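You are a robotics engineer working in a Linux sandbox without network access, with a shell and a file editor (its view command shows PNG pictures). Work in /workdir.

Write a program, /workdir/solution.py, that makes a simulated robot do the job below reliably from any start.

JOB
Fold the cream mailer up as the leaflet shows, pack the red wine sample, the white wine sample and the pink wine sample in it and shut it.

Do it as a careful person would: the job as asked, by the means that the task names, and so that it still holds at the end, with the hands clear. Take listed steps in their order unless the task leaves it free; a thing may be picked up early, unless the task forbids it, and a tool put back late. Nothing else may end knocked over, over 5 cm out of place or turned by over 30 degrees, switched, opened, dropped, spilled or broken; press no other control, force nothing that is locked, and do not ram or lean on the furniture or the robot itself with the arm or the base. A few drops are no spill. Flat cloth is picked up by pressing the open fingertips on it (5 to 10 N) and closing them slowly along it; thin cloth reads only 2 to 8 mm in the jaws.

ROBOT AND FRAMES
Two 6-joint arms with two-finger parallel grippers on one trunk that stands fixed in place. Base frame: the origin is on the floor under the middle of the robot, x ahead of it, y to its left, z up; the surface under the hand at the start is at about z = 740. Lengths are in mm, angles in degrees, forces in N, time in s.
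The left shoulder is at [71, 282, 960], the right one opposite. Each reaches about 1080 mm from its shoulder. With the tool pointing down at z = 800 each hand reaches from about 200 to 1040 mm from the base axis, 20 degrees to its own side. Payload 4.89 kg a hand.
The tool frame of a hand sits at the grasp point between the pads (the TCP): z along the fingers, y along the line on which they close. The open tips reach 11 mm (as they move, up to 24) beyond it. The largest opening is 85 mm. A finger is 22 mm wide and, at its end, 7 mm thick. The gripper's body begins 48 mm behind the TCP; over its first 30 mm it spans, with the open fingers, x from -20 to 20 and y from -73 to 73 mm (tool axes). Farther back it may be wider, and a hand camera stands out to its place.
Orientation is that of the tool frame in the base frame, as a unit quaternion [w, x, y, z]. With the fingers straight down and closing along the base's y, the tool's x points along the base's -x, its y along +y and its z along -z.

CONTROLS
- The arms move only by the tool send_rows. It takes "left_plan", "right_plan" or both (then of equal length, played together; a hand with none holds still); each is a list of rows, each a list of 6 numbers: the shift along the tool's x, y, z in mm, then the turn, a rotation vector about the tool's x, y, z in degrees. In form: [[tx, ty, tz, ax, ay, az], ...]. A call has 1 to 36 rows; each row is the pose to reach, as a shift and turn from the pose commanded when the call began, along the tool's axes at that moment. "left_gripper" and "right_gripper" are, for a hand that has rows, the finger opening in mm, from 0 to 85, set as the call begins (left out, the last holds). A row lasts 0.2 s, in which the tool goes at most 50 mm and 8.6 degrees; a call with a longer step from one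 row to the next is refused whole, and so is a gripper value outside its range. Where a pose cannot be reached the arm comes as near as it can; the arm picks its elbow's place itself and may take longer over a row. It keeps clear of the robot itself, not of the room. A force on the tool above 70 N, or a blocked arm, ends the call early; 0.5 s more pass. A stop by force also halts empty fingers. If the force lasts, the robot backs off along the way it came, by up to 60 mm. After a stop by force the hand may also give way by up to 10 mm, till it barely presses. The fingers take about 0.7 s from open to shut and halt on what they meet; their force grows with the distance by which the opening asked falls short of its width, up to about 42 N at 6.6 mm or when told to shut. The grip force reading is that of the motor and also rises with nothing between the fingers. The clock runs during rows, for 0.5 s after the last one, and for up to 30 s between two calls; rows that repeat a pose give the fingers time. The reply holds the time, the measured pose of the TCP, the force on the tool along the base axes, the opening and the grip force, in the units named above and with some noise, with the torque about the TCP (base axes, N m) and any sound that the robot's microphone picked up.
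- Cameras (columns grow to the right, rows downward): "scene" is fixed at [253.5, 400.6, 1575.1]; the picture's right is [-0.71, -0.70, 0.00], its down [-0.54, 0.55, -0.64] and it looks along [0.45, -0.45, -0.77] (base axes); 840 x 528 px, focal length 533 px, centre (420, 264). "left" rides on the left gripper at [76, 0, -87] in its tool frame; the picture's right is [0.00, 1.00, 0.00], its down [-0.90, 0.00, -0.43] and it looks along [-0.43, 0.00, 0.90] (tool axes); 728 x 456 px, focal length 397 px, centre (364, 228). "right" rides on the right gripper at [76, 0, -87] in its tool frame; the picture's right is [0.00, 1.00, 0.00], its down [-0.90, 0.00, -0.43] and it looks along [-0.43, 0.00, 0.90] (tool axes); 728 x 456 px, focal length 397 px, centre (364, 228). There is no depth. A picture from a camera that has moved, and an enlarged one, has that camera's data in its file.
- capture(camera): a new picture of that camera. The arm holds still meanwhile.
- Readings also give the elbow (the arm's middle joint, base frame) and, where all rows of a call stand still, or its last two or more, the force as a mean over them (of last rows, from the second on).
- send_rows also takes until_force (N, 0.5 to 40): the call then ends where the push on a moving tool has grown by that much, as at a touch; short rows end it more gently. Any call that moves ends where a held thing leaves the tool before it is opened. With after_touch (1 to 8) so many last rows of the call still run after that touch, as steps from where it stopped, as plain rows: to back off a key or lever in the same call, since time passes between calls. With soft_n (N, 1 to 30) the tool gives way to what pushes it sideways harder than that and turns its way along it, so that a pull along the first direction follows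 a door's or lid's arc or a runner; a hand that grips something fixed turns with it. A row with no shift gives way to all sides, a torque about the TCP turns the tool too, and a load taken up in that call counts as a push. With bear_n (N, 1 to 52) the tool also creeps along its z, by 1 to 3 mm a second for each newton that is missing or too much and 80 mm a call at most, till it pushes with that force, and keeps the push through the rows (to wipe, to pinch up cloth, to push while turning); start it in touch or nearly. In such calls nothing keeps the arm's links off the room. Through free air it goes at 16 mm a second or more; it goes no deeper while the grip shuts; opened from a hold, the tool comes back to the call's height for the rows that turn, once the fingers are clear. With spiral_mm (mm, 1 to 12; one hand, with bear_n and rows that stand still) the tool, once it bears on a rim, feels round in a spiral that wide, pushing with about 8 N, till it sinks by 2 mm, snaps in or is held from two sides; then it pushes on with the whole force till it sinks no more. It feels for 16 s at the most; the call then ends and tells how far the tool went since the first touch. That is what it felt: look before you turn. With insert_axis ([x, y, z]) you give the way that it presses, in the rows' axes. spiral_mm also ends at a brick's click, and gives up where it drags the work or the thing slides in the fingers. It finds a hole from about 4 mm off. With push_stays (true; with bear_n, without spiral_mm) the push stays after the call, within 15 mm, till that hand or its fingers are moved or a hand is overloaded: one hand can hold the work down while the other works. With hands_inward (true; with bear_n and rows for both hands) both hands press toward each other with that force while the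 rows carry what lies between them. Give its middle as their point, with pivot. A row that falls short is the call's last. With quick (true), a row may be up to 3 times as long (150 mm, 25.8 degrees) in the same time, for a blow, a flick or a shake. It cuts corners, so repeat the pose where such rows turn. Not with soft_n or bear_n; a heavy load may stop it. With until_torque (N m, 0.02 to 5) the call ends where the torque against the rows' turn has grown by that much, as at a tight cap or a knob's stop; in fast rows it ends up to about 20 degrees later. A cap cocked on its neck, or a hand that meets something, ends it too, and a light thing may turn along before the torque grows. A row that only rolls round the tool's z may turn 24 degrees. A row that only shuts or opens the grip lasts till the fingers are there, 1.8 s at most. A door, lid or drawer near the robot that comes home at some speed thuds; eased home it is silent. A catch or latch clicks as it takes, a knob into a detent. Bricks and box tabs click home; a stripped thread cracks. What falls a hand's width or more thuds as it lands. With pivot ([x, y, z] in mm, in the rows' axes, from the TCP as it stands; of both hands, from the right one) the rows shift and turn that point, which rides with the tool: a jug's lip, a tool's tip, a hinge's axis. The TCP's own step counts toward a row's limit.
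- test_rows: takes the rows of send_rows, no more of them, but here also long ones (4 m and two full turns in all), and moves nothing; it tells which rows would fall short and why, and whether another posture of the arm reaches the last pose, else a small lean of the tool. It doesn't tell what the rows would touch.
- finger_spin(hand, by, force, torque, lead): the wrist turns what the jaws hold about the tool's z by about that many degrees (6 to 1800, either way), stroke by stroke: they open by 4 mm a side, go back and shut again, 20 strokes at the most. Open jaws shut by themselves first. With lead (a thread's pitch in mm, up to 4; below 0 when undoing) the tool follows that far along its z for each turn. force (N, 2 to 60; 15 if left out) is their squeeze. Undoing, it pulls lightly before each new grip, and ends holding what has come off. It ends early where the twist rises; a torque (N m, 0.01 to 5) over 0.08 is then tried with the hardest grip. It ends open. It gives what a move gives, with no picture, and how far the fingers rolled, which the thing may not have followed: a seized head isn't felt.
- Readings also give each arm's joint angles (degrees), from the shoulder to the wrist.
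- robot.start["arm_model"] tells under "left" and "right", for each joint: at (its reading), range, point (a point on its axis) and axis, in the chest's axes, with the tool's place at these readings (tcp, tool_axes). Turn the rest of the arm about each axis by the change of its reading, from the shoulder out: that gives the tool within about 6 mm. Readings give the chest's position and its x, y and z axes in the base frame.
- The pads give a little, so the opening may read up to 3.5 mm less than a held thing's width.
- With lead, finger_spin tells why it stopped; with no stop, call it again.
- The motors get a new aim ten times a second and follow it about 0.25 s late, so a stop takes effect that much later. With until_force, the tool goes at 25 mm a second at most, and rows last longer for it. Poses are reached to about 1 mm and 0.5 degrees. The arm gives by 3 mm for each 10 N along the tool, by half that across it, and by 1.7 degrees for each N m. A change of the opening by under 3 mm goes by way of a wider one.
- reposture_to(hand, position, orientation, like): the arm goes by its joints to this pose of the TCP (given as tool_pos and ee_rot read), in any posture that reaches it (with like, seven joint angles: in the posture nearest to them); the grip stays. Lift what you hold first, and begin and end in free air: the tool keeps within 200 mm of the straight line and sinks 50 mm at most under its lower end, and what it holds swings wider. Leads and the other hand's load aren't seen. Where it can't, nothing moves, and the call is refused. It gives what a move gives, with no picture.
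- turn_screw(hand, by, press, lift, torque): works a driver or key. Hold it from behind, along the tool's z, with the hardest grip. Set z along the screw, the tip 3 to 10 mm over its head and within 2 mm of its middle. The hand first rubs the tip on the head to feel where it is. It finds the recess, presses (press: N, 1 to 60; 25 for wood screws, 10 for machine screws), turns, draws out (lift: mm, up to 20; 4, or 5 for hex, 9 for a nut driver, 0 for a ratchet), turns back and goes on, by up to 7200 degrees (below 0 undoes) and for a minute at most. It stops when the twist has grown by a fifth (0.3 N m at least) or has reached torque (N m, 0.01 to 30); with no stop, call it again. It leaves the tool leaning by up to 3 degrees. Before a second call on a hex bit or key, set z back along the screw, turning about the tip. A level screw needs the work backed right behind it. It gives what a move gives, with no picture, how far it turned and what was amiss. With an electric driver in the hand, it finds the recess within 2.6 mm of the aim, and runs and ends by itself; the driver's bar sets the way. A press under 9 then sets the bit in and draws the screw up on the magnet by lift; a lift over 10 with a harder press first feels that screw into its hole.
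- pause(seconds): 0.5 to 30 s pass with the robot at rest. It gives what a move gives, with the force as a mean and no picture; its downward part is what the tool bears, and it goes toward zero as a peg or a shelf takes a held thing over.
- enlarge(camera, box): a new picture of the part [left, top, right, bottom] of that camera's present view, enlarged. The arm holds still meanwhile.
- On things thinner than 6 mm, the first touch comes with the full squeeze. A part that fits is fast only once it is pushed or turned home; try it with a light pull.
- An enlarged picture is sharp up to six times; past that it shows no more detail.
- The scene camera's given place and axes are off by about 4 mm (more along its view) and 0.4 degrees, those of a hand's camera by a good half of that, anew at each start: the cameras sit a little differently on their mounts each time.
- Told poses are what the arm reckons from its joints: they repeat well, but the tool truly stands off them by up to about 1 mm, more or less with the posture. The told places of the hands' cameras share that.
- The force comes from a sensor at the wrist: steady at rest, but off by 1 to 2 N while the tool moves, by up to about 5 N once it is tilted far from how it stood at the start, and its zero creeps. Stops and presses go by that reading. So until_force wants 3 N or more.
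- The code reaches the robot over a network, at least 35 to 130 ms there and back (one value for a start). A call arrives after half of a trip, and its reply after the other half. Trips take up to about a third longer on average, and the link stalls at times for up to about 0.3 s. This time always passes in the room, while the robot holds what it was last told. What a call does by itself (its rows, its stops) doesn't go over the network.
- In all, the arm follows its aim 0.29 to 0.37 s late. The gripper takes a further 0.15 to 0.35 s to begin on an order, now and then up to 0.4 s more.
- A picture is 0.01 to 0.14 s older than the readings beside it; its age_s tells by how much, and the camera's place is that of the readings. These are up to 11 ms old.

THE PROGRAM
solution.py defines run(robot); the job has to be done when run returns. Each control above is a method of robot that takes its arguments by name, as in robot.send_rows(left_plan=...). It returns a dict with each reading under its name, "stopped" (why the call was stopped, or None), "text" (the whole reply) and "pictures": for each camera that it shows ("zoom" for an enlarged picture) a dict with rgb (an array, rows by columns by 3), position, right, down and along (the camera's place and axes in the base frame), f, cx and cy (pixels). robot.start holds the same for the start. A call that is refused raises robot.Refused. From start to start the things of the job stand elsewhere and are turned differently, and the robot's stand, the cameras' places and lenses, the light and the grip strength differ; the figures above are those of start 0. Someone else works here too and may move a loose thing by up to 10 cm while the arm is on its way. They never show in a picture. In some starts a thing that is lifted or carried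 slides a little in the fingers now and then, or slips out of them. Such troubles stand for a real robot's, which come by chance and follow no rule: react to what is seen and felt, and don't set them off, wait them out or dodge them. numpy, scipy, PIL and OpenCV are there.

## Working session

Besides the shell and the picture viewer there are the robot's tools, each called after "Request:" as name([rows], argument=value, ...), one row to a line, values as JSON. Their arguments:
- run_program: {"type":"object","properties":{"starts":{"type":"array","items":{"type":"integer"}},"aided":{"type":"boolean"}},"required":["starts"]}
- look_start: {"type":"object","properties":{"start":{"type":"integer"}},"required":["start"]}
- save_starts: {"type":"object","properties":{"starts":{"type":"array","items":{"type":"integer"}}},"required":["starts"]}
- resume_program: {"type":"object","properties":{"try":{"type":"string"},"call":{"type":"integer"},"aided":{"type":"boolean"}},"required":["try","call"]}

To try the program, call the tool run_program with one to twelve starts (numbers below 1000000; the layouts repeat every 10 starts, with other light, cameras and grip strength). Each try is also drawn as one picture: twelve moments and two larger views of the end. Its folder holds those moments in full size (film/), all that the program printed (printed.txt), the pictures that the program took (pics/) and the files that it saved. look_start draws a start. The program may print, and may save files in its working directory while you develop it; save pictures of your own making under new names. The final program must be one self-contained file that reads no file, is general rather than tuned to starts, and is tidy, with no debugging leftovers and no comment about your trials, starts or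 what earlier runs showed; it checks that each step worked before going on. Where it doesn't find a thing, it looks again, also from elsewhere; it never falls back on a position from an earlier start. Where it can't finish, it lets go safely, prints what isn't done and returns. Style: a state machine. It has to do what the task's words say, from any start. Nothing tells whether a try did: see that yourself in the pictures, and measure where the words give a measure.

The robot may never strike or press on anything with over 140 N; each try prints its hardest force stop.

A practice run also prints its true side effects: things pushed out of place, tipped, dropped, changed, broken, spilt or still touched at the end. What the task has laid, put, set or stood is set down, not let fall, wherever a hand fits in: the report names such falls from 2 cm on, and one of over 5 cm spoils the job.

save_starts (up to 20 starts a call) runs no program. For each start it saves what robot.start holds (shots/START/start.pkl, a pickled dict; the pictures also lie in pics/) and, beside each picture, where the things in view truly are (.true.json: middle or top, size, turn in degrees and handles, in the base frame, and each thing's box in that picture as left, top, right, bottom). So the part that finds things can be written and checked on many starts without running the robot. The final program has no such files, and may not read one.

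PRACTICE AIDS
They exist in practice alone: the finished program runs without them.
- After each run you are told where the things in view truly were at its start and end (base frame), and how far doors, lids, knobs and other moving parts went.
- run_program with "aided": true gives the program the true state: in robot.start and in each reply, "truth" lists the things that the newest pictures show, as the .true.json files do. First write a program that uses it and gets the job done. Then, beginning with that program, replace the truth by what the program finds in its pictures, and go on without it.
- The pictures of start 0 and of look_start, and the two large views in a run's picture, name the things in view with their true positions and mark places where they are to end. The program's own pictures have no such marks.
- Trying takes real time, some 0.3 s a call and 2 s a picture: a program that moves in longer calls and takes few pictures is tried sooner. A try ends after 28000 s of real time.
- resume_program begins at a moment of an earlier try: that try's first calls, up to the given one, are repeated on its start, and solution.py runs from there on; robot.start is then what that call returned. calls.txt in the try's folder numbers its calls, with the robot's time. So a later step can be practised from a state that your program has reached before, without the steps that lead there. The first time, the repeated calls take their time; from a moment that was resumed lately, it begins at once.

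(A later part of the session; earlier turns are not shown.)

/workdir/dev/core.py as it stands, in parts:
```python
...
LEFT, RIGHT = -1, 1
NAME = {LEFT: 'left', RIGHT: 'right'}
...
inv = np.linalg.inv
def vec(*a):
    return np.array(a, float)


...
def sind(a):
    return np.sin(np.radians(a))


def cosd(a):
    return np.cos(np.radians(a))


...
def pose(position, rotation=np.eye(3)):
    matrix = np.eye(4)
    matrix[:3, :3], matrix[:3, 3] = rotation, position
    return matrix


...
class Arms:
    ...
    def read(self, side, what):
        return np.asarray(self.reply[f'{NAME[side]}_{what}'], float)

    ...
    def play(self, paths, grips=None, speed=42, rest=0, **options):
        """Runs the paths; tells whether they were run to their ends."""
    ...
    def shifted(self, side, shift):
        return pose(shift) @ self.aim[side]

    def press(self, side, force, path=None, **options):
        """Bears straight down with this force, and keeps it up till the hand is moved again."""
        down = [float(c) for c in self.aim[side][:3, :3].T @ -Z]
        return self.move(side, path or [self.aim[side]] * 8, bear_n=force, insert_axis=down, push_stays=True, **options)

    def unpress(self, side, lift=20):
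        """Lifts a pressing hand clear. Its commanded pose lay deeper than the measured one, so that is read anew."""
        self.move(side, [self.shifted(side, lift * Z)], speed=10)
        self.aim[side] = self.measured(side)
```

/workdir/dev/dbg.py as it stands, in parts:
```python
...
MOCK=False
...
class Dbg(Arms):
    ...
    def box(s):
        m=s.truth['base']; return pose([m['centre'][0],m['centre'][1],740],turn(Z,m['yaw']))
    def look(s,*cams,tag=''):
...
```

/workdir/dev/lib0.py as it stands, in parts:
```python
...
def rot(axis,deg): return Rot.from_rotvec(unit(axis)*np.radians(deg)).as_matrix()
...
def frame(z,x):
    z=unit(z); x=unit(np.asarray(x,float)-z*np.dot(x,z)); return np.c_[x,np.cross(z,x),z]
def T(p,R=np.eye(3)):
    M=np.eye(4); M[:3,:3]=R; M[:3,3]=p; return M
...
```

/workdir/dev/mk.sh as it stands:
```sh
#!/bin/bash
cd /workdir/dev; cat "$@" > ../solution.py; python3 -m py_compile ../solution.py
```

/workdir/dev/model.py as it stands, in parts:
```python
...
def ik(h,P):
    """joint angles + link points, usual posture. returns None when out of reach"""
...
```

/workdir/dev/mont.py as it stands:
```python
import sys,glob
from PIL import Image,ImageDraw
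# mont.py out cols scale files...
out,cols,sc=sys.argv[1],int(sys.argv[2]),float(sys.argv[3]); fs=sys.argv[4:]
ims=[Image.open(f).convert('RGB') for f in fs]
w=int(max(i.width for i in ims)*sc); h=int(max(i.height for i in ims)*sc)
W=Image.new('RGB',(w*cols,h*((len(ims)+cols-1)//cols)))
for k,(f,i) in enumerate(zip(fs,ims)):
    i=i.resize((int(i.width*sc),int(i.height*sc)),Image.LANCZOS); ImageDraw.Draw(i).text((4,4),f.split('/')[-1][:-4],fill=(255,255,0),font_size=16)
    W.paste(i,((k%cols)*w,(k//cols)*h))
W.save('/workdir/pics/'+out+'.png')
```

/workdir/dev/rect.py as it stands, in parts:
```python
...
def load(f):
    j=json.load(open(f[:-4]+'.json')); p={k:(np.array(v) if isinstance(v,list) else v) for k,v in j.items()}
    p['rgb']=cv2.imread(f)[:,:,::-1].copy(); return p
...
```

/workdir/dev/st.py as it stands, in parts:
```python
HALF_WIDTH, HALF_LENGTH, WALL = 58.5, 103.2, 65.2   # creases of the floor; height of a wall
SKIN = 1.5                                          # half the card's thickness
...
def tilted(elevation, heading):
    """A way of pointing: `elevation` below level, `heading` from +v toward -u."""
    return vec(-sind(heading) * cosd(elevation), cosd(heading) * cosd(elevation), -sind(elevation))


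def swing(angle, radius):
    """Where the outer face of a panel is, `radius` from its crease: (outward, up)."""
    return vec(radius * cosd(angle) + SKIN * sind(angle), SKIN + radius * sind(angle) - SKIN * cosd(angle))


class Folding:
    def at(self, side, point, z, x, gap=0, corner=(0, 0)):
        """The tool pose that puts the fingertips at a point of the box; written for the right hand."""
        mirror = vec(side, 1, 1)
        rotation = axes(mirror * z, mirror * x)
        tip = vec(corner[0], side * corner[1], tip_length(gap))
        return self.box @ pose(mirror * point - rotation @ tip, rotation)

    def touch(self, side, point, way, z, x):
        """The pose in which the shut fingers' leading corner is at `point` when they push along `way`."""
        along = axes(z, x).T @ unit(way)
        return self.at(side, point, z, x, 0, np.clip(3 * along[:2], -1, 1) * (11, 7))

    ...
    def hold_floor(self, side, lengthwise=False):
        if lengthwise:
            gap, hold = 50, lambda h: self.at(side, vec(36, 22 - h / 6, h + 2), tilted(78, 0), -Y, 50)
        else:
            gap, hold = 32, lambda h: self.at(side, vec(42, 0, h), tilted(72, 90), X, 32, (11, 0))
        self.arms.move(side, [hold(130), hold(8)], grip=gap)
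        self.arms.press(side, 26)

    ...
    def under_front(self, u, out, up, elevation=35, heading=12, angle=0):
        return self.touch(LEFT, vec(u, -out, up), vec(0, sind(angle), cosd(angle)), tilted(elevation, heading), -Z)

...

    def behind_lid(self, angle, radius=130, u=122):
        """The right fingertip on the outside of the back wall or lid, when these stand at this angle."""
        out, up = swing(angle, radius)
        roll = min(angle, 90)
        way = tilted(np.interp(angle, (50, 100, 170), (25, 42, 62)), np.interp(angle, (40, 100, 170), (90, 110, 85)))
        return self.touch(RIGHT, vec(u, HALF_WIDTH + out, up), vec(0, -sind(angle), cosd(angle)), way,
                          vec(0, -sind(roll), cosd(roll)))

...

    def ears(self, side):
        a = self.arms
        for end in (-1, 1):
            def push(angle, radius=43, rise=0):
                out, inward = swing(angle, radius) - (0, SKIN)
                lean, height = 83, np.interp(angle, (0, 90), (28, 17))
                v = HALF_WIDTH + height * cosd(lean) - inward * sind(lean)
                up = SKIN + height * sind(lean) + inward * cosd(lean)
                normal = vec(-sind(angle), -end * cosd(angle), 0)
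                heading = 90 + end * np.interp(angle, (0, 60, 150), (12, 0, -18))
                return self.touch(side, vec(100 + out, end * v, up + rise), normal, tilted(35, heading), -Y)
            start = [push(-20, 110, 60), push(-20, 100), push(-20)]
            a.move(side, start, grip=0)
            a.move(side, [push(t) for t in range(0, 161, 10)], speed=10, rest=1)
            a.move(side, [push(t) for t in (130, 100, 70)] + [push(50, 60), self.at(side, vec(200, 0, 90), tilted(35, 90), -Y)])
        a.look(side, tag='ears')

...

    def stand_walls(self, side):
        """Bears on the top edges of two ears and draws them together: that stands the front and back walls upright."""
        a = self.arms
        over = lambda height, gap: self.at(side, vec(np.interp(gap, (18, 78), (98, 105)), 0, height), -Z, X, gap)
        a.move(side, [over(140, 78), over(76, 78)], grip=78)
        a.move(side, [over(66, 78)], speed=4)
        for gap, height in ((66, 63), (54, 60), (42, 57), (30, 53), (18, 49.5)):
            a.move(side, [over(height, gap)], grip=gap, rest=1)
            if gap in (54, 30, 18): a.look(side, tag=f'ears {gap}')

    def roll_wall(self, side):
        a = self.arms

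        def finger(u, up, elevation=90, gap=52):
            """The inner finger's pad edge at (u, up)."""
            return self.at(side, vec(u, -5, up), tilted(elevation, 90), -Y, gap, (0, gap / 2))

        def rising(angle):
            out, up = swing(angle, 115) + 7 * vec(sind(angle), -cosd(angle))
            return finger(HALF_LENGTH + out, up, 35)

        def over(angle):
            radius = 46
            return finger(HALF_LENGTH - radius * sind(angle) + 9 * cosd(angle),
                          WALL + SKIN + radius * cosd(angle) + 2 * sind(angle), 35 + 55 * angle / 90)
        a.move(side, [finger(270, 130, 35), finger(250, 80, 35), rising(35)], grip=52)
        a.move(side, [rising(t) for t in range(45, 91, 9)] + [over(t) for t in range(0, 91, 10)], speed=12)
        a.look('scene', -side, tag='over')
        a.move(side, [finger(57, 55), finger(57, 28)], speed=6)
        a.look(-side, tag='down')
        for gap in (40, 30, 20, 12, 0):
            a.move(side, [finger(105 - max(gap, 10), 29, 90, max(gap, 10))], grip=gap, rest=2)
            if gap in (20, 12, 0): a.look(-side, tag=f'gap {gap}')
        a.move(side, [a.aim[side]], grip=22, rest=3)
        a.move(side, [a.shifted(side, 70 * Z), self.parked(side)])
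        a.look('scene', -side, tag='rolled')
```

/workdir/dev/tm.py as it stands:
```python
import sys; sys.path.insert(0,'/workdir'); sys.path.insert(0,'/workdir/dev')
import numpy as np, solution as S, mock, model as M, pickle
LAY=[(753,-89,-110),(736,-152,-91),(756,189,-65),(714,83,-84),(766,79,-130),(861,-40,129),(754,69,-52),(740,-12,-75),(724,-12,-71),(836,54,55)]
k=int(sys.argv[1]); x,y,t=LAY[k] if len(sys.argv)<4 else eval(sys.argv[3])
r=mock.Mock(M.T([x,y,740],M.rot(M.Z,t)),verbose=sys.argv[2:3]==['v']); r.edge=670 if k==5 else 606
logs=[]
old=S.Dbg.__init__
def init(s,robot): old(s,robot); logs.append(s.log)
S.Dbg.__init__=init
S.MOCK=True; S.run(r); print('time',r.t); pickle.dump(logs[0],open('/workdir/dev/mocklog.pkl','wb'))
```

```bash
cd /workdir/dev; python3 - <<'EOF'
s=open('st.py').read()
i=s.index("    def behind_lid(")
s=s[:i]+'''    def behind_lid(self, angle, radius=130, u=122, elevation=None, heading=None):
        """The right fingertip on the outside of the back wall or lid, when these stand at this angle."""
        out, up = swing(angle, radius)
        roll = min(angle, 90)
        way = tilted(elevation or 25 + max(0, angle - 50) / 3, heading or 90 + max(0, angle - 40) / 3)
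        return self.touch(RIGHT, vec(u, HALF_WIDTH + out, up), vec(0, -sind(angle), cosd(angle)), way,
                          vec(0, -sind(roll), cosd(roll)))

    def back_wall(self):
        a, push = self.arms, self.behind_lid
        hold = lambda v, h: self.at(LEFT, vec(5, v, h), tilted(38, 0), -Z, 70, (11, 0))
        low = lambda t, u=80: push(t, 55, u, 42 + max(0, t - 100) / 4, 105 - max(0, t - 100) / 3)
        aside = self.at(RIGHT, vec(200, 130, 160), tilted(50, 80), -Y)
        a.unpress(RIGHT)
        a.play({RIGHT: [a.shifted(RIGHT, 130 * Z), aside],
                LEFT: [self.under_front(20, 140, 110), hold(-8, 70)]}, {LEFT: 70})
        a.move(LEFT, [hold(-8, 8)], speed=15)
        a.press(LEFT, 30)
        a.move(RIGHT, [push(30, u=200), push(10, u=175), push(10)], grip=0, speed=30)
        a.move(RIGHT, [push(t) for t in range(20, 101, 10)] + [push(100, 130, 80, 42, 110), low(98)], speed=20)
        a.move(RIGHT, [low(t) for t in (106, 114, 122, 130, 136, 140)], speed=12, rest=1)
        a.move(RIGHT, [low(t) for t in (120, 100, 80, 62)] + [low(62, 200)], speed=25)
        a.unpress(LEFT)
        a.play({LEFT: [hold(-40, 30), self.under_front(30, 140, 40), self.under_front(60, 145, -18)],
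                RIGHT: [self.at(RIGHT, vec(230, 100, 160), tilted(60, 80), -Y), self.at(RIGHT, vec(230, 0, 160), tilted(70, 80), -Y)]}, {LEFT: 0})

    def before_front(self, angle):
        out, up = swing(angle, 51)
        share = max(0, angle - 40) / 100
        return self.under_front(60, HALF_WIDTH + out, up, 35 + 17 * share, 12 + 18 * share, angle)

    def front_wall(self):
        a, push = self.arms, self.before_front
        self.hold_floor(RIGHT, lengthwise=True)
        a.move(LEFT, [push(t) for t in [-18, *range(0, 141, 10), 142]], speed=15, rest=1)
        a.move(LEFT, [push(t) for t in (120, 100, 80, 60)] + [self.under_front(140, 100, 110, 55, 50)])
        a.look('scene', tag='front up')

'''+s[s.index("    def ears("):s.index("    def stand_walls(")].replace("83, np.interp(angle, (0, 90), (28, 17))","68, np.interp(angle, (0, 90), (33, 21))")+'''    def stand_walls(self, side):
        """Bears on the top edges of two ears and draws them together: that stands the front and back walls upright."""
        a = self.arms
        over = lambda height, gap: self.at(side, vec(np.interp(gap, (18, 78), (98, 105)), 0, height), -Z, X, gap)
        a.move(side, [over(140, 78), over(76, 78)], grip=78)
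        a.move(side, [over(66, 78)], speed=4)
        for gap, height in ((66, 63), (54, 60), (42, 57), (30, 53), (18, 49.5)):
            a.move(side, [over(height, gap)], grip=gap, rest=1)

    def inner_finger(self, side, u, up, elevation=90, gap=52):
        """The pose in which the inner finger's pad edge is at (u, up)."""
        return self.at(side, vec(u, 0, up), tilted(elevation, 90), -Y, gap, (0, gap / 2))

    def roll_wall(self, side):
        a = self.arms
        finger = lambda *place: self.inner_finger(side, *place)

        def rising(angle):
            out, up = swing(angle, 115) + 7 * vec(sind(angle), -cosd(angle))
            return finger(HALF_LENGTH + out, up, 35)

        def over(angle):
            radius = 46
            return finger(HALF_LENGTH - radius * sind(angle) + 9 * cosd(angle),
                          WALL + SKIN + radius * cosd(angle) + 2 * sind(angle), 35 + 55 * angle / 90)
        a.move(side, [finger(275, 130, 35), finger(255, 70, 35), rising(27)], grip=52)
        a.move(side, [rising(t) for t in range(36, 91, 9)] + [over(t) for t in range(0, 91, 10)], speed=12)
        a.move(side, [finger(57, 55), finger(57, 28)], speed=6)

    def lock_wall(self, side):
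        a = self.arms
        for gap, u, up in ((44, 60, 21), (36, 68, 14), (28, 75, 10), (18, 84, 9), (0, 94.5, 9)):
            a.move(side, [self.inner_finger(side, u, up, 90, max(gap, 10))], grip=gap, rest=2)
            if gap < 20: a.look(-side, tag=f'gap {gap}')

    def carry_box(self, goal):
        a = self.arms
        move = goal @ inv(self.box)
        a.play({s: [a.shifted(s, 4 * Z), pose(4 * Z) @ move @ a.aim[s], move @ a.aim[s]] for s in NAME}, speed=20, rest=1)
        self.box = goal

    def seat_walls(self):
        a = self.arms
        top = lambda height, gap=0: {s: [self.at(s, vec(98, 0, height), -Z, -Y, gap)] for s in NAME}
        a.play(top(10, 30), {s: 30 for s in NAME}, rest=3)
        a.play(top(85, 30))
        a.play(top(73), {s: 0 for s in NAME}, rest=3)
        a.play(top(63.5), speed=2, rest=2)
        a.look('scene', LEFT, RIGHT, tag='seated')
        a.play(top(130))
'''
s=s.replace("gap, hold = 50, lambda h: self.at(side, vec(36, 22 - h / 6, h + 2), tilted(78, 0), -Y, 50)","gap, hold = 50, lambda h: self.at(side, vec(30, 19, h), -Z, -Y, 50)")
open('st.py','w').write(s)
EOF
cat > r2.py <<'EOF'

def run(robot):
    f=Folding(); a=f.arms=Dbg(robot); f.edge=606
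    a.look(RIGHT); a.B=f.box=a.box()
    if MOCK: a.move(LEFT,[f.inner_finger(LEFT,57,28)],grip=52); a.move(RIGHT,[f.at(RIGHT,vec(98,0,50),-Z,X,18)],grip=18)
    f.lock_wall(LEFT)
    a.move(RIGHT,[a.shifted(RIGHT,80*Z),f.at(RIGHT,vec(190,-10,190),-Z,X-Y)])
    a.look('scene',RIGHT,tag='left locked'); a.B=f.box=a.box()
    f.roll_wall(RIGHT); a.look(LEFT,tag='down'); f.lock_wall(RIGHT)
    f.carry_box(pose([90,0,0])@f.box); a.B=f.box
    f.seat_walls()
    a.look('scene',LEFT,RIGHT,tag='done')
EOF
./mk.sh core.py dbg.py st.py r2.py; python3 tm.py 3 q "(640,63,-90)"; ls ../runs/018_start3; cat ../runs/018_start3/printed.txt | cut -c1-200 | sed -n 8,40p
```

```text
#1 LOOK   ([np.float64(640.0), np.float64(63.0), np.float64(740.0)], np.float64(-89.99999999999999), 0)
#8 LOOK gap 18  ([np.float64(640.0), np.float64(63.0), np.float64(740.0)], np.float64(-89.99999999999999), 0)
#10 LOOK gap 0  ([np.float64(640.0), np.float64(63.0), np.float64(740.0)], np.float64(-89.99999999999999), 0)
#13 LOOK left locked  ([np.float64(640.0), np.float64(63.0), np.float64(740.0)], np.float64(-89.99999999999999), 0)
#14 t=16 right 13rows D=568 q5=36 q6=29 dq=6 gg=225 aa=211 tab=-2 arm=75 q3=110 <<<<
#17 LOOK down  ([np.float64(640.0), np.float64(63.0), np.float64(740.0)], np.float64(-89.99999999999999), 0)
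#22 LOOK gap 18  ([np.float64(640.0), np.float64(63.0), np.float64(740.0)], np.float64(-89.99999999999999), 0)
#24 LOOK gap 0  ([np.float64(640.0), np.float64(63.0), np.float64(740.0)], np.float64(-89.99999999999999), 0)
#32 LOOK seated  ([np.float64(640.0), np.float64(63.0), np.float64(740.0)], np.float64(-89.99999999999999), 0)
#36 LOOK done  ([np.float64(640.0), np.float64(63.0), np.float64(740.0)], np.float64(-89.99999999999999), 0)
time 38.99999999999999
calls.txt
film
film.png
log.pkl
pics
printed.txt
solution.py
#9 t=16.4 (29) | l[ -36.4 -152.   -26.5] F[-0.9 -0.9 -1.1] g0.0 | r[14.3 83.5  2.1] F[ 1.9 -8.8 26.3] g84.0 
#10 t=20.5 (39) | l[-32.7 -33.7 134.3] F[-0.6 -3.4 -3.6] g0.0 | r[14.1 85.4  2.6] F[ 1.9 -1.9 25.4] g84.0 
#11 t=22.6 (45) | l[ -36.5 -151.9   11.7] F[-0.7 -0.5 -0.7] g0.0 | r[14.2 85.3  2.4] F[ 2.4 -2.4 26. ] g84.0 
#12 t=24.1 (47) | l[ -36.4 -151.2   11.3] F[-1.1 -0.9 -0.8] g0.0 | r[15.3 83.6  6.5] F[0.1 0.3 0.1] g79.0 ['stopped in row 2 (right hand): the held thing left the tool; the commanded pose is now the m
#13 t=25.2 (49) | l[ -36.5 -151.1   11.3] F[-1.  -1.1 -1.1] g0.0 | r[14.3 83.3 20.6] F[ 0.1 -0.4 -0.6] g80.0 
#14 t=28.9 (52) | l[-5.1 -1.2 79.3] F[-0.7 -1.4 -1.2] g70.4 | r[206.  128.7 167.7] F[-0.9  0.5  1. ] g80.0 
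#15 t=30.6 (55) | l[-5.2 -1.2 16.8] F[-1.  -0.8 -0.8] g70.4 | r[205.6 129.5 167.8] F[-0.8  0.4  1.3] g80.0 
#16 t=33.6 (60) | l[-5.  -1.3 11.3] F[-2.   0.8 32.3] g72.5 | r[205.9 128.9 168.3] F[-0.9  0.4  1. ] g80.0 
#17 t=38.0 (69) | l[-5.  -1.4 11.3] F[-1.1 -1.4 30.3] g72.5 | r[126.9 189.6  12.5] F[-1.5  1.   0.6] g0.0 
#18 t=43.0 (81) | l[-5.  -1.4 11.3] F[-0.3 -0.6 30. ] g72.5 | r[ 77.1  48.  129.5] F[0.1 2.2 1.2] g0.0 
#19 t=46.5 (90) | l[-5.1 -1.4 11.3] F[-1.2 -1.2 29.6] g72.5 | r[75.3 30.6 43.9] F[-1.9  5.6  5.3] g0.0 
#20 LOOK 140 bw=136 fw=1 lbe=-2 lid=-3 llw=0 low=0 rbe=-2 riw=0 rlw=1 row=0 rwt=0 ([637.0, 62.0, 741.0], -90.0, 0)
#21 t=51.7 (103) | l[-5.1 -1.4 11.3] F[-1.1 -1.3 29.5] g72.5 | r[200.4 130.9 159.1] F[-1.5  0.4  0.8] g0.0 
#22 LOOK back up bw=65 fw=1 lbe=-1 lfe=0 lid=-0 low=0 lwt=0 rbe=-1 rfe=0 rlw=1 row=0 ([637.0, 62.0, 741.0], -90.0, 0)
#23 t=53.3 (107) | l[-5.5 -0.4 15.5] F[-0.8 -1.1 -1.6] g69.8 | r[200.3 131.4 158.7] F[-1.1  0.   0.7] g0.0 ['stopped in row 2 (left hand): the held thing left the tool; the commanded pose is now the m
#24 t=54.5 (108) | l[-5.3 -1.3 30.6] F[-0.7 -1.3 -1.6] g69.8 | r[200.3 131.4 158.7] F[-1.   0.2  0.8] g0.0 
#25 t=57.9 (113) | l[ -60.1 -150.4  -26.8] F[-0.5 -1.4 -0.6] g0.0 | r[231.2   0.7 159. ] F[-0.2  0.   0.4] g0.0 
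#26 t=60.5 (116) | l[ -60.2 -151.4  -26.8] F[-1.  -0.9 -0.8] g0.0 | r[29.8 18.3  8.4] F[-0.3  0.1  0.6] g49.6 
#27 t=63.0 (121) | l[ -60.2 -151.9  -26.4] F[-0.9 -0.8 -1. ] g0.0 | r[29.5 18.4  2.5] F[ 2.1 -7.9 25.3] g52.4 
#28 t=68.0 (133) | l[-53.1 -22.2  37.7] F[-2.  -6.8  1.6] g0.0 | r[29.6 20.1  2.4] F[ 1.9 -2.  25.1] g52.4 
#29 t=71.5 (141) | l[-146.3 -104.9  103.3] F[-1.  -1.1  0.2] g0.0 | r[29.6 20.1  2.4] F[ 1.9 -1.9 25.5] g52.4 
#30 LOOK front up bw=64 fw=69 lbe=-1 lfe=-1 lid=-0 low=0 rbe=-1 rfe=-1 rlw=1 row=0 rwt=0 ([639.0, 63.0, 741.0], -91.0, 0)
#31 t=75.0 (150) | l[-134.5  -96.2   27.8] F[-1.2 -0.6  1.4] g0.0 | r[30.2 18.6  2.4] F[ 1.2 -1.7 25.4] g52.4 
#32 t=79.8 (161) | l[-59.5 -39.7  21.9] F[-2.   0.3  1.5] g0.0 | r[30.2 18.7  2.4] F[ 2.  -1.4 25.2] g52.4 
#33 t=81.9 (166) | l[-199.4   -0.2   90. ] F[-1.5 -0.7  0.8] g0.0 | r[30.2 18.7  2.4] F[ 2.2 -1.2 24.8] g52.4 
#34 t=84.1 (171) | l[-135.9   97.3   28.7] F[-1.  -0.2  1.1] g0.0 | r[30.1 18.7  2.4] F[ 1.5 -1.  24.1] g52.4 
#35 t=88.9 (182) | l[-59.7  41.2  22.1] F[-1.8 -1.9  0.5] g0.0 | r[30.2 18.7  2.4] F[ 1.6 -1.4 24.7] g52.4 
#36 t=91.0 (188) | l[-199.5    0.    90.7] F[-1.2 -0.3  1. ] g0.0 | r[30.2 18.8  2.3] F[ 2.3 -2.6 26.7] g52.7 
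#37 LOOK ears bw=58 fw=65 lbe=82 lfe=81 lid=-0 liw=0 low=0 lwt=0 rbe=-1 rfe=-1 row=0 ([639.0, 63.0, 741.0], -90.0, 0)
#38 t=92.5 (193) | l[-199.2    0.5   89.9] F[-1.  -0.7  1. ] g0.0 | r[31.5 16.9  5.6] F[-0.1  0.4 -0.2] g49.6 ['stopped in row 2 (right hand): the held thing left the tool; the commanded pose is now t
#39 t=93.7 (194) | l[-199.3    0.5   90. ] F[-1.2 -0.6  1.3] g0.0 | r[30.4 16.3 21.8] F[-0.1  0.3  0.1] g49.6 
#40 t=96.5 (197) | l[-199.1    0.6   89.9] F[-1.3 -0.3  1.2] g0.0 | r[270.3 -59.5 212.5] F[-0.2  0.6 -0.5] g49.6 
#41 t=98.7 (200) | l[-268.5  -59.6  210.2] F[-0.3  0.1  0. ] g0.0 | r[269.8 -59.7 212.1] F[-0.3  0.2  0.1] g49.6 
```

```bash
cd /workdir/dev; diff <(sed -n '/def behind_lid\|def back_wall/,/def stand_walls/p' ../runs/018_start3/solution.py) <(sed -n '/def behind_lid/,/def stand_walls/p' st.py); sed -i 's/a.move(side, \[finger(275, 130, 35), finger(255, 70, 35), rising(27)\], grip=52)/a.move(side, [finger(275, 130, 35), finger(255, 75, 35), rising(31)], grip=52)/' st.py; ./mk.sh core.py dbg.py st.py r2.py; python3 tm.py 3 q "(640,63,-90)" | grep -v LOOK
```

```text
0a1,8
>     def behind_lid(self, angle, radius=130, u=122, elevation=None, heading=None):
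>         """The right fingertip on the outside of the back wall or lid, when these stand at this angle."""
>         out, up = swing(angle, radius)
>         roll = min(angle, 90)
>         way = tilted(elevation or 25 + max(0, angle - 50) / 3, heading or 90 + max(0, angle - 40) / 3)
>         return self.touch(RIGHT, vec(u, HALF_WIDTH + out, up), vec(0, -sind(angle), cosd(angle)), way,
>                           vec(0, -sind(roll), cosd(roll)))
> 
2c10
<         a = self.arms
---
>         a, push = self.arms, self.behind_lid
3a12
>         low = lambda t, u=80: push(t, 55, u, 42 + max(0, t - 100) / 4, 105 - max(0, t - 100) / 3)
10,21c19,22
< 
<         def push(angle, radius, u=80, elevation=25, heading=90):
<             out, up = swing(angle, radius)
<             roll = min(angle, 90)
<             return self.touch(RIGHT, vec(u, HALF_WIDTH + out, up), vec(0, -sind(angle), cosd(angle)),
<                               tilted(elevation, heading), vec(0, -sind(roll), cosd(roll)))
<         a.move(RIGHT, [push(30, 130, 200), push(10, 130, 175), push(10, 130, 122)], grip=0, speed=30)
<         a.move(RIGHT, [push(t, 130, 122, 25 + max(0, t - 50) / 3, 90 + max(0, t - 40) / 3) for t in range(20, 101, 8)] + [push(100, 130, 80, 42, 110)], speed=20)
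<         a.move(RIGHT, [push(98, 55, 80, 42, 105)] + [push(t, 55, 80, 42 + (t - 100) / 4, 105 - (t - 100) / 3) for t in (106, 114, 122, 130, 136, 140)], speed=12, rest=1)
<         a.look('scene', tag='140')
<         a.move(RIGHT, [push(t, 55, 80, 42, 105) for t in (120, 100, 80, 65)] + [push(65, 55, 200, 42, 105), aside], speed=25)
<         a.look('scene', tag='back up')
---
>         a.move(RIGHT, [push(30, u=200), push(10, u=175), push(10)], grip=0, speed=30)
>         a.move(RIGHT, [push(t) for t in range(20, 101, 10)] + [push(100, 130, 80, 42, 110), low(98)], speed=20)
>         a.move(RIGHT, [low(t) for t in (106, 114, 122, 130, 136, 140)], speed=12, rest=1)
>         a.move(RIGHT, [low(t) for t in (120, 100, 80, 62)] + [low(62, 200)], speed=25)
23c24,30
<         a.play({LEFT: [hold(-40, 30), self.under_front(30, 140, 40), self.under_front(60, 145, -18)], RIGHT: [self.at(RIGHT, vec(230, 0, 160), tilted(70, 80), -Y)]}, {LEFT: 0})
---
>         a.play({LEFT: [hold(-40, 30), self.under_front(30, 140, 40), self.under_front(60, 145, -18)],
>                 RIGHT: [self.at(RIGHT, vec(230, 100, 160), tilted(60, 80), -Y), self.at(RIGHT, vec(230, 0, 160), tilted(70, 80), -Y)]}, {LEFT: 0})
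> 
>     def before_front(self, angle):
>         out, up = swing(angle, 51)
>         share = max(0, angle - 40) / 100
>         return self.under_front(60, HALF_WIDTH + out, up, 35 + 17 * share, 12 + 18 * share, angle)
26c33
<         a = self.arms
---
>         a, push = self.arms, self.before_front
28,33c35
< 
<         def push(angle):
<             out, up = swing(angle, 51)
<             share = np.clip((angle - 40) / 100, 0, 1)
<             return self.under_front(60, HALF_WIDTH + out, up, 35 + 17 * share, 12 + 18 * share, angle)
<         a.move(LEFT, [push(t) for t in [-18, *range(0, 131, 10), 137, 142]], speed=15, rest=1)
---
>         a.move(LEFT, [push(t) for t in [-18, *range(0, 141, 10), 142]], speed=15, rest=1)
time 38.79999999999999
```

```bash
cd /workdir/dev; python3 - <<'EOF'
s=open('st.py').read()
s=s.replace("[low(t) for t in (120, 100, 80, 62)] + [low(62, 200)], speed=25)","[low(t) for t in (120, 100, 80, 65)] + [low(65, 200), aside], speed=25)")
s=s.replace("[self.at(RIGHT, vec(230, 100, 160), tilted(60, 80), -Y), self.at(RIGHT, vec(230, 0, 160), tilted(70, 80), -Y)]}","[self.at(RIGHT, vec(230, 0, 160), tilted(70, 80), -Y)]}")
open('st.py','w').write(s)
EOF
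./mk.sh core.py dbg.py st.py r2.py
```

```text
(no output)
```

Request:
resume_program(try="021_start3", call=95, aided=true)

```text
start 3: the program ran to its end; ended at 237 s after 35 calls; force stops 0; side effects: none; picture: runs/023_start3/film.png
truly, at the start (base frame, mm): cream mailer middle [714.0, 83.0, 741.0], turned -84.0 degrees; red wine sample middle [801.0, 374.0, 748.0], turned -155.0 degrees; cream mailer inside top [718.0, 84.0, 743.0], turned -84.0 degrees; white wine sample middle [1004.0, 289.0, 748.0], turned -152.0 degrees; pink wine sample middle [980.0, -104.0, 748.0], turned -32.0 degrees; cream mailer left front ear middle [611.0, 198.0, 741.0], turned to -0.0 degrees (shut 90.0, open 0.0); cream mailer left inner wall middle [691.0, 289.0, 741.0], turned to 0.0 degrees (shut 90.0, open 0.0); cream mailer left wall top middle [695.0, 254.0, 741.0], turned to 0.0 degrees (shut 90.0, open 0.0); cream mailer left outer wall middle [699.0, 218.0, 741.0], turned to -0.0 degrees (shut 90.0, open 0.0); cream mailer right front ear middle [639.0, -52.0, 741.0], turned to -0.0 degrees (shut 90.0, open 0.0); cream mailer right inner wall middle [737.0, -123.0, 741.0], turned to 0.0 degrees (shut 90.0, open 0.0); cream mailer right wall top middle [734.0, -88.0, 741.0], turned to 0.0 degrees (shut 90.0, open 0.0); cream mailer front wall middle [624.0, 73.0, 741.0], turned to 0.0 degrees (shut 90.0, open 0.0); cream mailer left back ear middle [789.0, 218.0, 741.0], turned to 0.0 degrees (shut 90.0, open 0.0); cream mailer right outer wall middle [730.0, -52.0, 741.0], turned to -0.0 degrees (shut 90.0, open 0.0); cream mailer right back ear middle [818.0, -32.0, 741.0], turned to 0.0 degrees (shut 90.0, open 0.0)
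truly, at the end (base frame, mm): cream mailer middle [730.0, 62.0, 741.0], turned -90.0 degrees; red wine sample middle [801.0, 374.0, 748.0], turned -155.0 degrees; cream mailer inside top [734.0, 62.0, 743.0], turned -90.0 degrees; white wine sample middle [1004.0, 289.0, 748.0], turned -152.0 degrees; pink wine sample middle [980.0, -104.0, 748.0], turned -32.0 degrees; cream mailer left lid wing middle [797.0, 178.0, 864.0], turned to 0.0 degrees (shut 90.0, open 0.0); cream mailer right lid wing middle [797.0, -54.0, 864.0], turned to -0.7 degrees (shut 90.0, open 0.0); cream mailer left wall top middle [730.0, 162.0, 807.0], turned to 80.9 degrees (shut 90.0, open 0.0); cream mailer right wall top middle [730.0, -38.0, 807.0], turned to 81.0 degrees (shut 90.0, open 0.0); cream mailer left inner wall middle [730.0, 158.0, 776.0], turned to 98.4 degrees (shut 90.0, open 0.0); cream mailer right inner wall middle [730.0, -35.0, 776.0], turned to 98.2 degrees (shut 90.0, open 0.0); cream mailer lid middle [797.0, 62.0, 863.0], turned to -1.5 degrees (shut 90.0, open 0.0); cream mailer left outer wall middle [730.0, 165.0, 774.0], turned to 89.6 degrees (shut 90.0, open 0.0); cream mailer right outer wall middle [730.0, -42.0, 774.0], turned to 89.6 degrees (shut 90.0, open 0.0); cream mailer left back ear middle [764.0, 162.0, 774.0], turned to 89.5 degrees (shut 90.0, open 0.0); cream mailer left front ear middle [697.0, 162.0, 773.0], turned to 89.5 degrees (shut 90.0, open 0.0)
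truly, parts that move: cream mailer left front ear turns from 90 (shut) to 0 (open) degrees: -0 at the start, -0 to 89.8 on the way, 89.5 at the end; cream mailer left inner wall turns from 90 (shut) to 0 (open) degrees: 0 at the start, 0 to 105.7 on the way, 98.4 at the end; cream mailer left wall top turns from 90 (shut) to 0 (open) degrees: 0 at the start, 0 to 99.3 on the way, 80.9 at the end; cream mailer left outer wall turns from 90 (shut) to 0 (open) degrees: -0 at the start, -0 to 90.3 on the way, 89.6 at the end; cream mailer right front ear turns from 90 (shut) to 0 (open) degrees: -0 at the start, -0 to 91.7 on the way, 89.5 at the end; cream mailer right inner wall turns from 90 (shut) to 0 (open) degrees: 0 at the start, 0 to 109.1 on the way, 98.2 at the end; cream mailer right wall top turns from 90 (shut) to 0 (open) degrees: 0 at the start, 0 to 99.4 on the way, 81 at the end; cream mailer front wall turns from 90 (shut) to 0 (open) degrees: 0 at the start, 0 to 90.2 on the way, 88.2 at the end
w=0 low=90 lwt=75 riw=1 rlw=-1 rwt=1 ([640.0, 63.0, 741.0], -90.0, 0)
#12 t=208.5 (40) | l[-99.7  -0.5  10.3] F[0.  0.4 5.5] g9.3 | r[220.3  -0.6  28.9] F[-1.3  0.5  0.9] g52.4 
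#13 t=214.1 (54) | l[-99.9  -0.6  10.2] F[-0.3 -0.6  6. ] g9.3 | r[82.7 -0.5 67.4] F[0.4 0.9 1.4] g52.4 
#14 t=216.5 (60) | l[-99.9  -0.6  10.2] F[-1.4 -0.3  6.5] g9.3 | r[82.3 -0.4 26.9] F[-0.8  0.3  2.4] g52.7 
#15 LOOK down bw=87 fw=88 lfe=90 liw=105 low=90 lwt=75 rbe=90 rfe=90 riw=34 row=90 rwt=99 ([640.0, 63.0, 741.0], -90.0, 0)
#16 t=217.9 (65) | l[-99.9  -0.6  10.2] F[-1.7  0.3  4.7] g9.3 | r[83.1 -0.9 19.2] F[ 3.3 -0.9  3.7] g44.0 
#17 t=219.1 (68) | l[-100.9   -1.1   10. ] F[-3.6 -0.1  2.8] g9.3 | r[85.6 -1.3 12. ] F[ 3.5 -0.   0.9] g36.9 ['stopped in row 3 (right hand): the held thing left the tool; the commanded pose is now the measured one']
#18 t=220.1 (70) | l[-100.8   -0.8   10. ] F[-3.2  1.1  2.1] g9.3 | r[85.6 -0.  13.4] F[ 2.9 -1.3  0.4] g36.9 
#19 t=222.2 (75) | l[-101.2   -0.9   10. ] F[-3.8  2.   0.3] g9.3 | r[89.1  0.3 11.4] F[3.1 0.1 3.4] g29.1 
#20 t=224.2 (81) | l[-100.6   -0.8   10. ] F[-3.3  0.3  3.7] g9.3 | r[92.7  0.5 11.8] F[ 2.8 -0.7  4.4] g23.2 
#21 LOOK gap 18 bw=87 fw=88 lfe=90 liw=105 low=90 lwt=75 rbe=90 rfe=90 riw=82 row=90 rwt=84 ([641.0, 63.0, 741.0], -90.0, 0)
#22 t=225.8 (87) | l[-100.8   -0.6   10.1] F[-3.5  0.6  0.3] g9.3 | r[99.5  0.8 11.9] F[ 3.9 -0.1  6.7] g9.3 
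#23 LOOK gap 0 lfe=90 liw=105 llw=0 low=90 lwt=75 rbe=90 rfe=90 riw=109 rlw=-1 row=90 rwt=71 ([641.0, 64.0, 741.0], -90.0, 0)
#24 t=228.9 (96) | l[-101.1   89.5   10.3] F[-4.7 -0.5  0.4] g9.3 | r[99.4 90.6 10.3] F[ 3.6 -1.   3.1] g9.3 ['heard: click, click']
#25 t=230.5 (100) | l[-98.2  -0.8  11. ] F[-0.5  0.3  0.4] g30.1 | r[96.5  0.9 10.7] F[-0.1  0.3 -0.2] g30.1 
#26 t=231.7 (101) | l[-97.7  -0.7  86.1] F[-0.7 -0.1 -0.1] g30.1 | r[96.7  0.6 84.9] F[-0.1  0.6 -0.1] g30.1 
#27 t=233.2 (103) | l[-97.9  -0.6  74.2] F[-0.9  0.1  0.5] g0.0 | r[96.5  0.5 73.8] F[0.1 0.3 0.5] g0.0 
#28 t=235.4 (107) | l[-97.6  -0.8  68.4] F[-0.5 -0.4  7.5] g0.0 | r[96.3  0.4 68.1] F[ 0.3 -0.7  7. ] g0.0 ['heard: click, click']
#31 LOOK seated lfe=90 lid=-2 liw=98 llw=0 low=90 lwt=81 rbe=90 rfe=90 riw=99 rlw=-1 row=90 rwt=81 ([730.0, 62.0, 741.0], -90.0, 0)
#32 t=237.0 (113) | l[-98.   -0.4 130.3] F[-0.4  0.5  0.2] g0.0 | r[ 96.3   0.  130.4] F[-0.4  0.  -0.5] g0.0 
#35 LOOK done lbe=90 lfe=90 lid=-2 liw=98 llw=0 low=90 lwt=81 rbe=90 rfe=90 riw=98 rlw=-1 row=90 rwt=81 ([730.0, 62.0, 741.0], -90.0, 0)
```

```bash
cd /workdir/dev; cat > t.py <<'EOF'
import json,glob,numpy as np, model as M
from model import *
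for k in range(10):
    T_={}
    for f in glob.glob(f'../shots/{k}/pics/*.true.json'):
        for t in json.load(open(f))['things']: T_[t['name']]=t
    for n,t in T_.items():
        if 'wine' not in n: continue
        c=np.array(t['centre']); R=rot(Z,t['yaw']); best=[]
        for h in('left','right'):
            for p in sorted(range(-50,51,5),key=abs):
                z=-Z*np.cos(np.radians(p))+R[:,1]*np.sin(np.radians(p))
                ok=[]
                for s in(1,-1):
                    P=T([c[0],c[1],743]-22*z,frame(z,s*R[:,1])); K=ik(h,P)
                    if K and K['ok'] and K['D']<812: ok.append((s,int(K['q'][5])))
                if ok: best.append((h[0],p,ok)); break
        print(k,n[:5],c[:2],t['yaw'],best)
EOF
python3 t.py; python3 mont.py m 2 1 ../runs/023_start3/pics/$(ls ../runs/023_start3/pics | grep png | tail -3 | head -1) $(ls ../runs/023_start3/pics/*.png | tail -2) ../shots/5/pics/*scene.png
```

```text
0 red w [688. 323.] -172.0 [('l', 0, [(1, -94), (-1, 85)]), ('r', -20, [(1, 59), (-1, -120)])]
0 white [891. 257.] -151.0 [('l', 0, [(1, -120), (-1, 59)])]
0 pink  [ 807. -398.] 158.0 [('r', 0, [(1, 76), (-1, -103)])]
1 red w [775. 181.] 91.0 [('l', 0, [(1, -9), (-1, 170)]), ('r', -5, [(1, -31), (-1, 148)])]
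1 white [949. 209.] -85.0 [('l', 0, [(1, 170), (-1, -9)])]
1 pink  [ 802. -473.] -7.0 [('r', 0, [(1, -82), (-1, 97)])]
2 red w [732. 491.] 166.0 [('l', 0, [(1, -58), (-1, 121)])]
2 white [895. 527.] -65.0 [('l', 0, [(1, 171), (-1, -8)])]
2 pink  [ 846. -189.] -47.0 [('r', 0, [(1, -143), (-1, 36)])]
3 red w [801. 374.] -155.0 [('l', 0, [(1, -108), (-1, 71)])]
3 white [1004.  289.] -152.0 [('l', 15, [(1, -114), (-1, 65)])]
3 pink  [ 980. -104.] -32.0 [('r', 20, [(1, -130), (-1, 49)])]
4 red w [706. 307.] -44.0 [('l', 0, [(1, 135), (-1, -44)]), ('r', 15, [(1, -174), (-1, 5)])]
4 white [865. 364.] 134.0 [('l', 0, [(1, -38), (-1, 141)])]
4 pink  [ 812. -312.] 143.0 [('r', 0, [(1, 54), (-1, -125)])]
5 red w [803. 346.] 163.0 [('l', 0, [(1, -68), (-1, 111)])]
5 white [1100.  302.] 71.0 [('l', -35, [(1, 19), (-1, -160)])]
5 pink  [ 822. -421.] -74.0 [('r', 0, [(1, -153), (-1, 26)])]
6 red w [709. 401.] -114.0 [('l', 0, [(1, -145), (-1, 34)])]
6 white [888. 410.] -69.0 [('l', 0, [(1, 167), (-1, -12)])]
6 pink  [ 749. -397.] 177.0 [('r', 0, [(1, 96), (-1, -83)])]
7 red w [933. 243.] 167.0 [('l', 0, [(1, -79), (-1, 100)])]
7 white [753. 427.] 102.0 [('l', 0, [(1, 0)])]
7 pink  [ 780. -322.] -84.0 [('r', 0, [(1, -171), (-1, 8)])]
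8 red w [803. 294.] 35.0 [('l', 0, [(1, 55), (-1, -124)])]
8 white [664. 323.] -63.0 [('l', 0, [(1, 156), (-1, -23)]), ('r', 10, [(1, 163), (-1, -16)])]
8 pink  [ 703. -400.] 3.0 [('l', -45, [(1, 40), (-1, -139)]), ('r', 0, [(1, -76), (-1, 103)])]
9 red w [878. 386.] 83.0 [('l', 0, [(1, 14), (-1, -165)])]
9 white [773. 548.] 139.0 [('l', 0, [(1, -28), (-1, 151)])]
9 pink  [ 780. -266.] 85.0 [('l', -25, [(1, -31), (-1, 148)]), ('r', 0, [(1, -6), (-1, 173)])]
```

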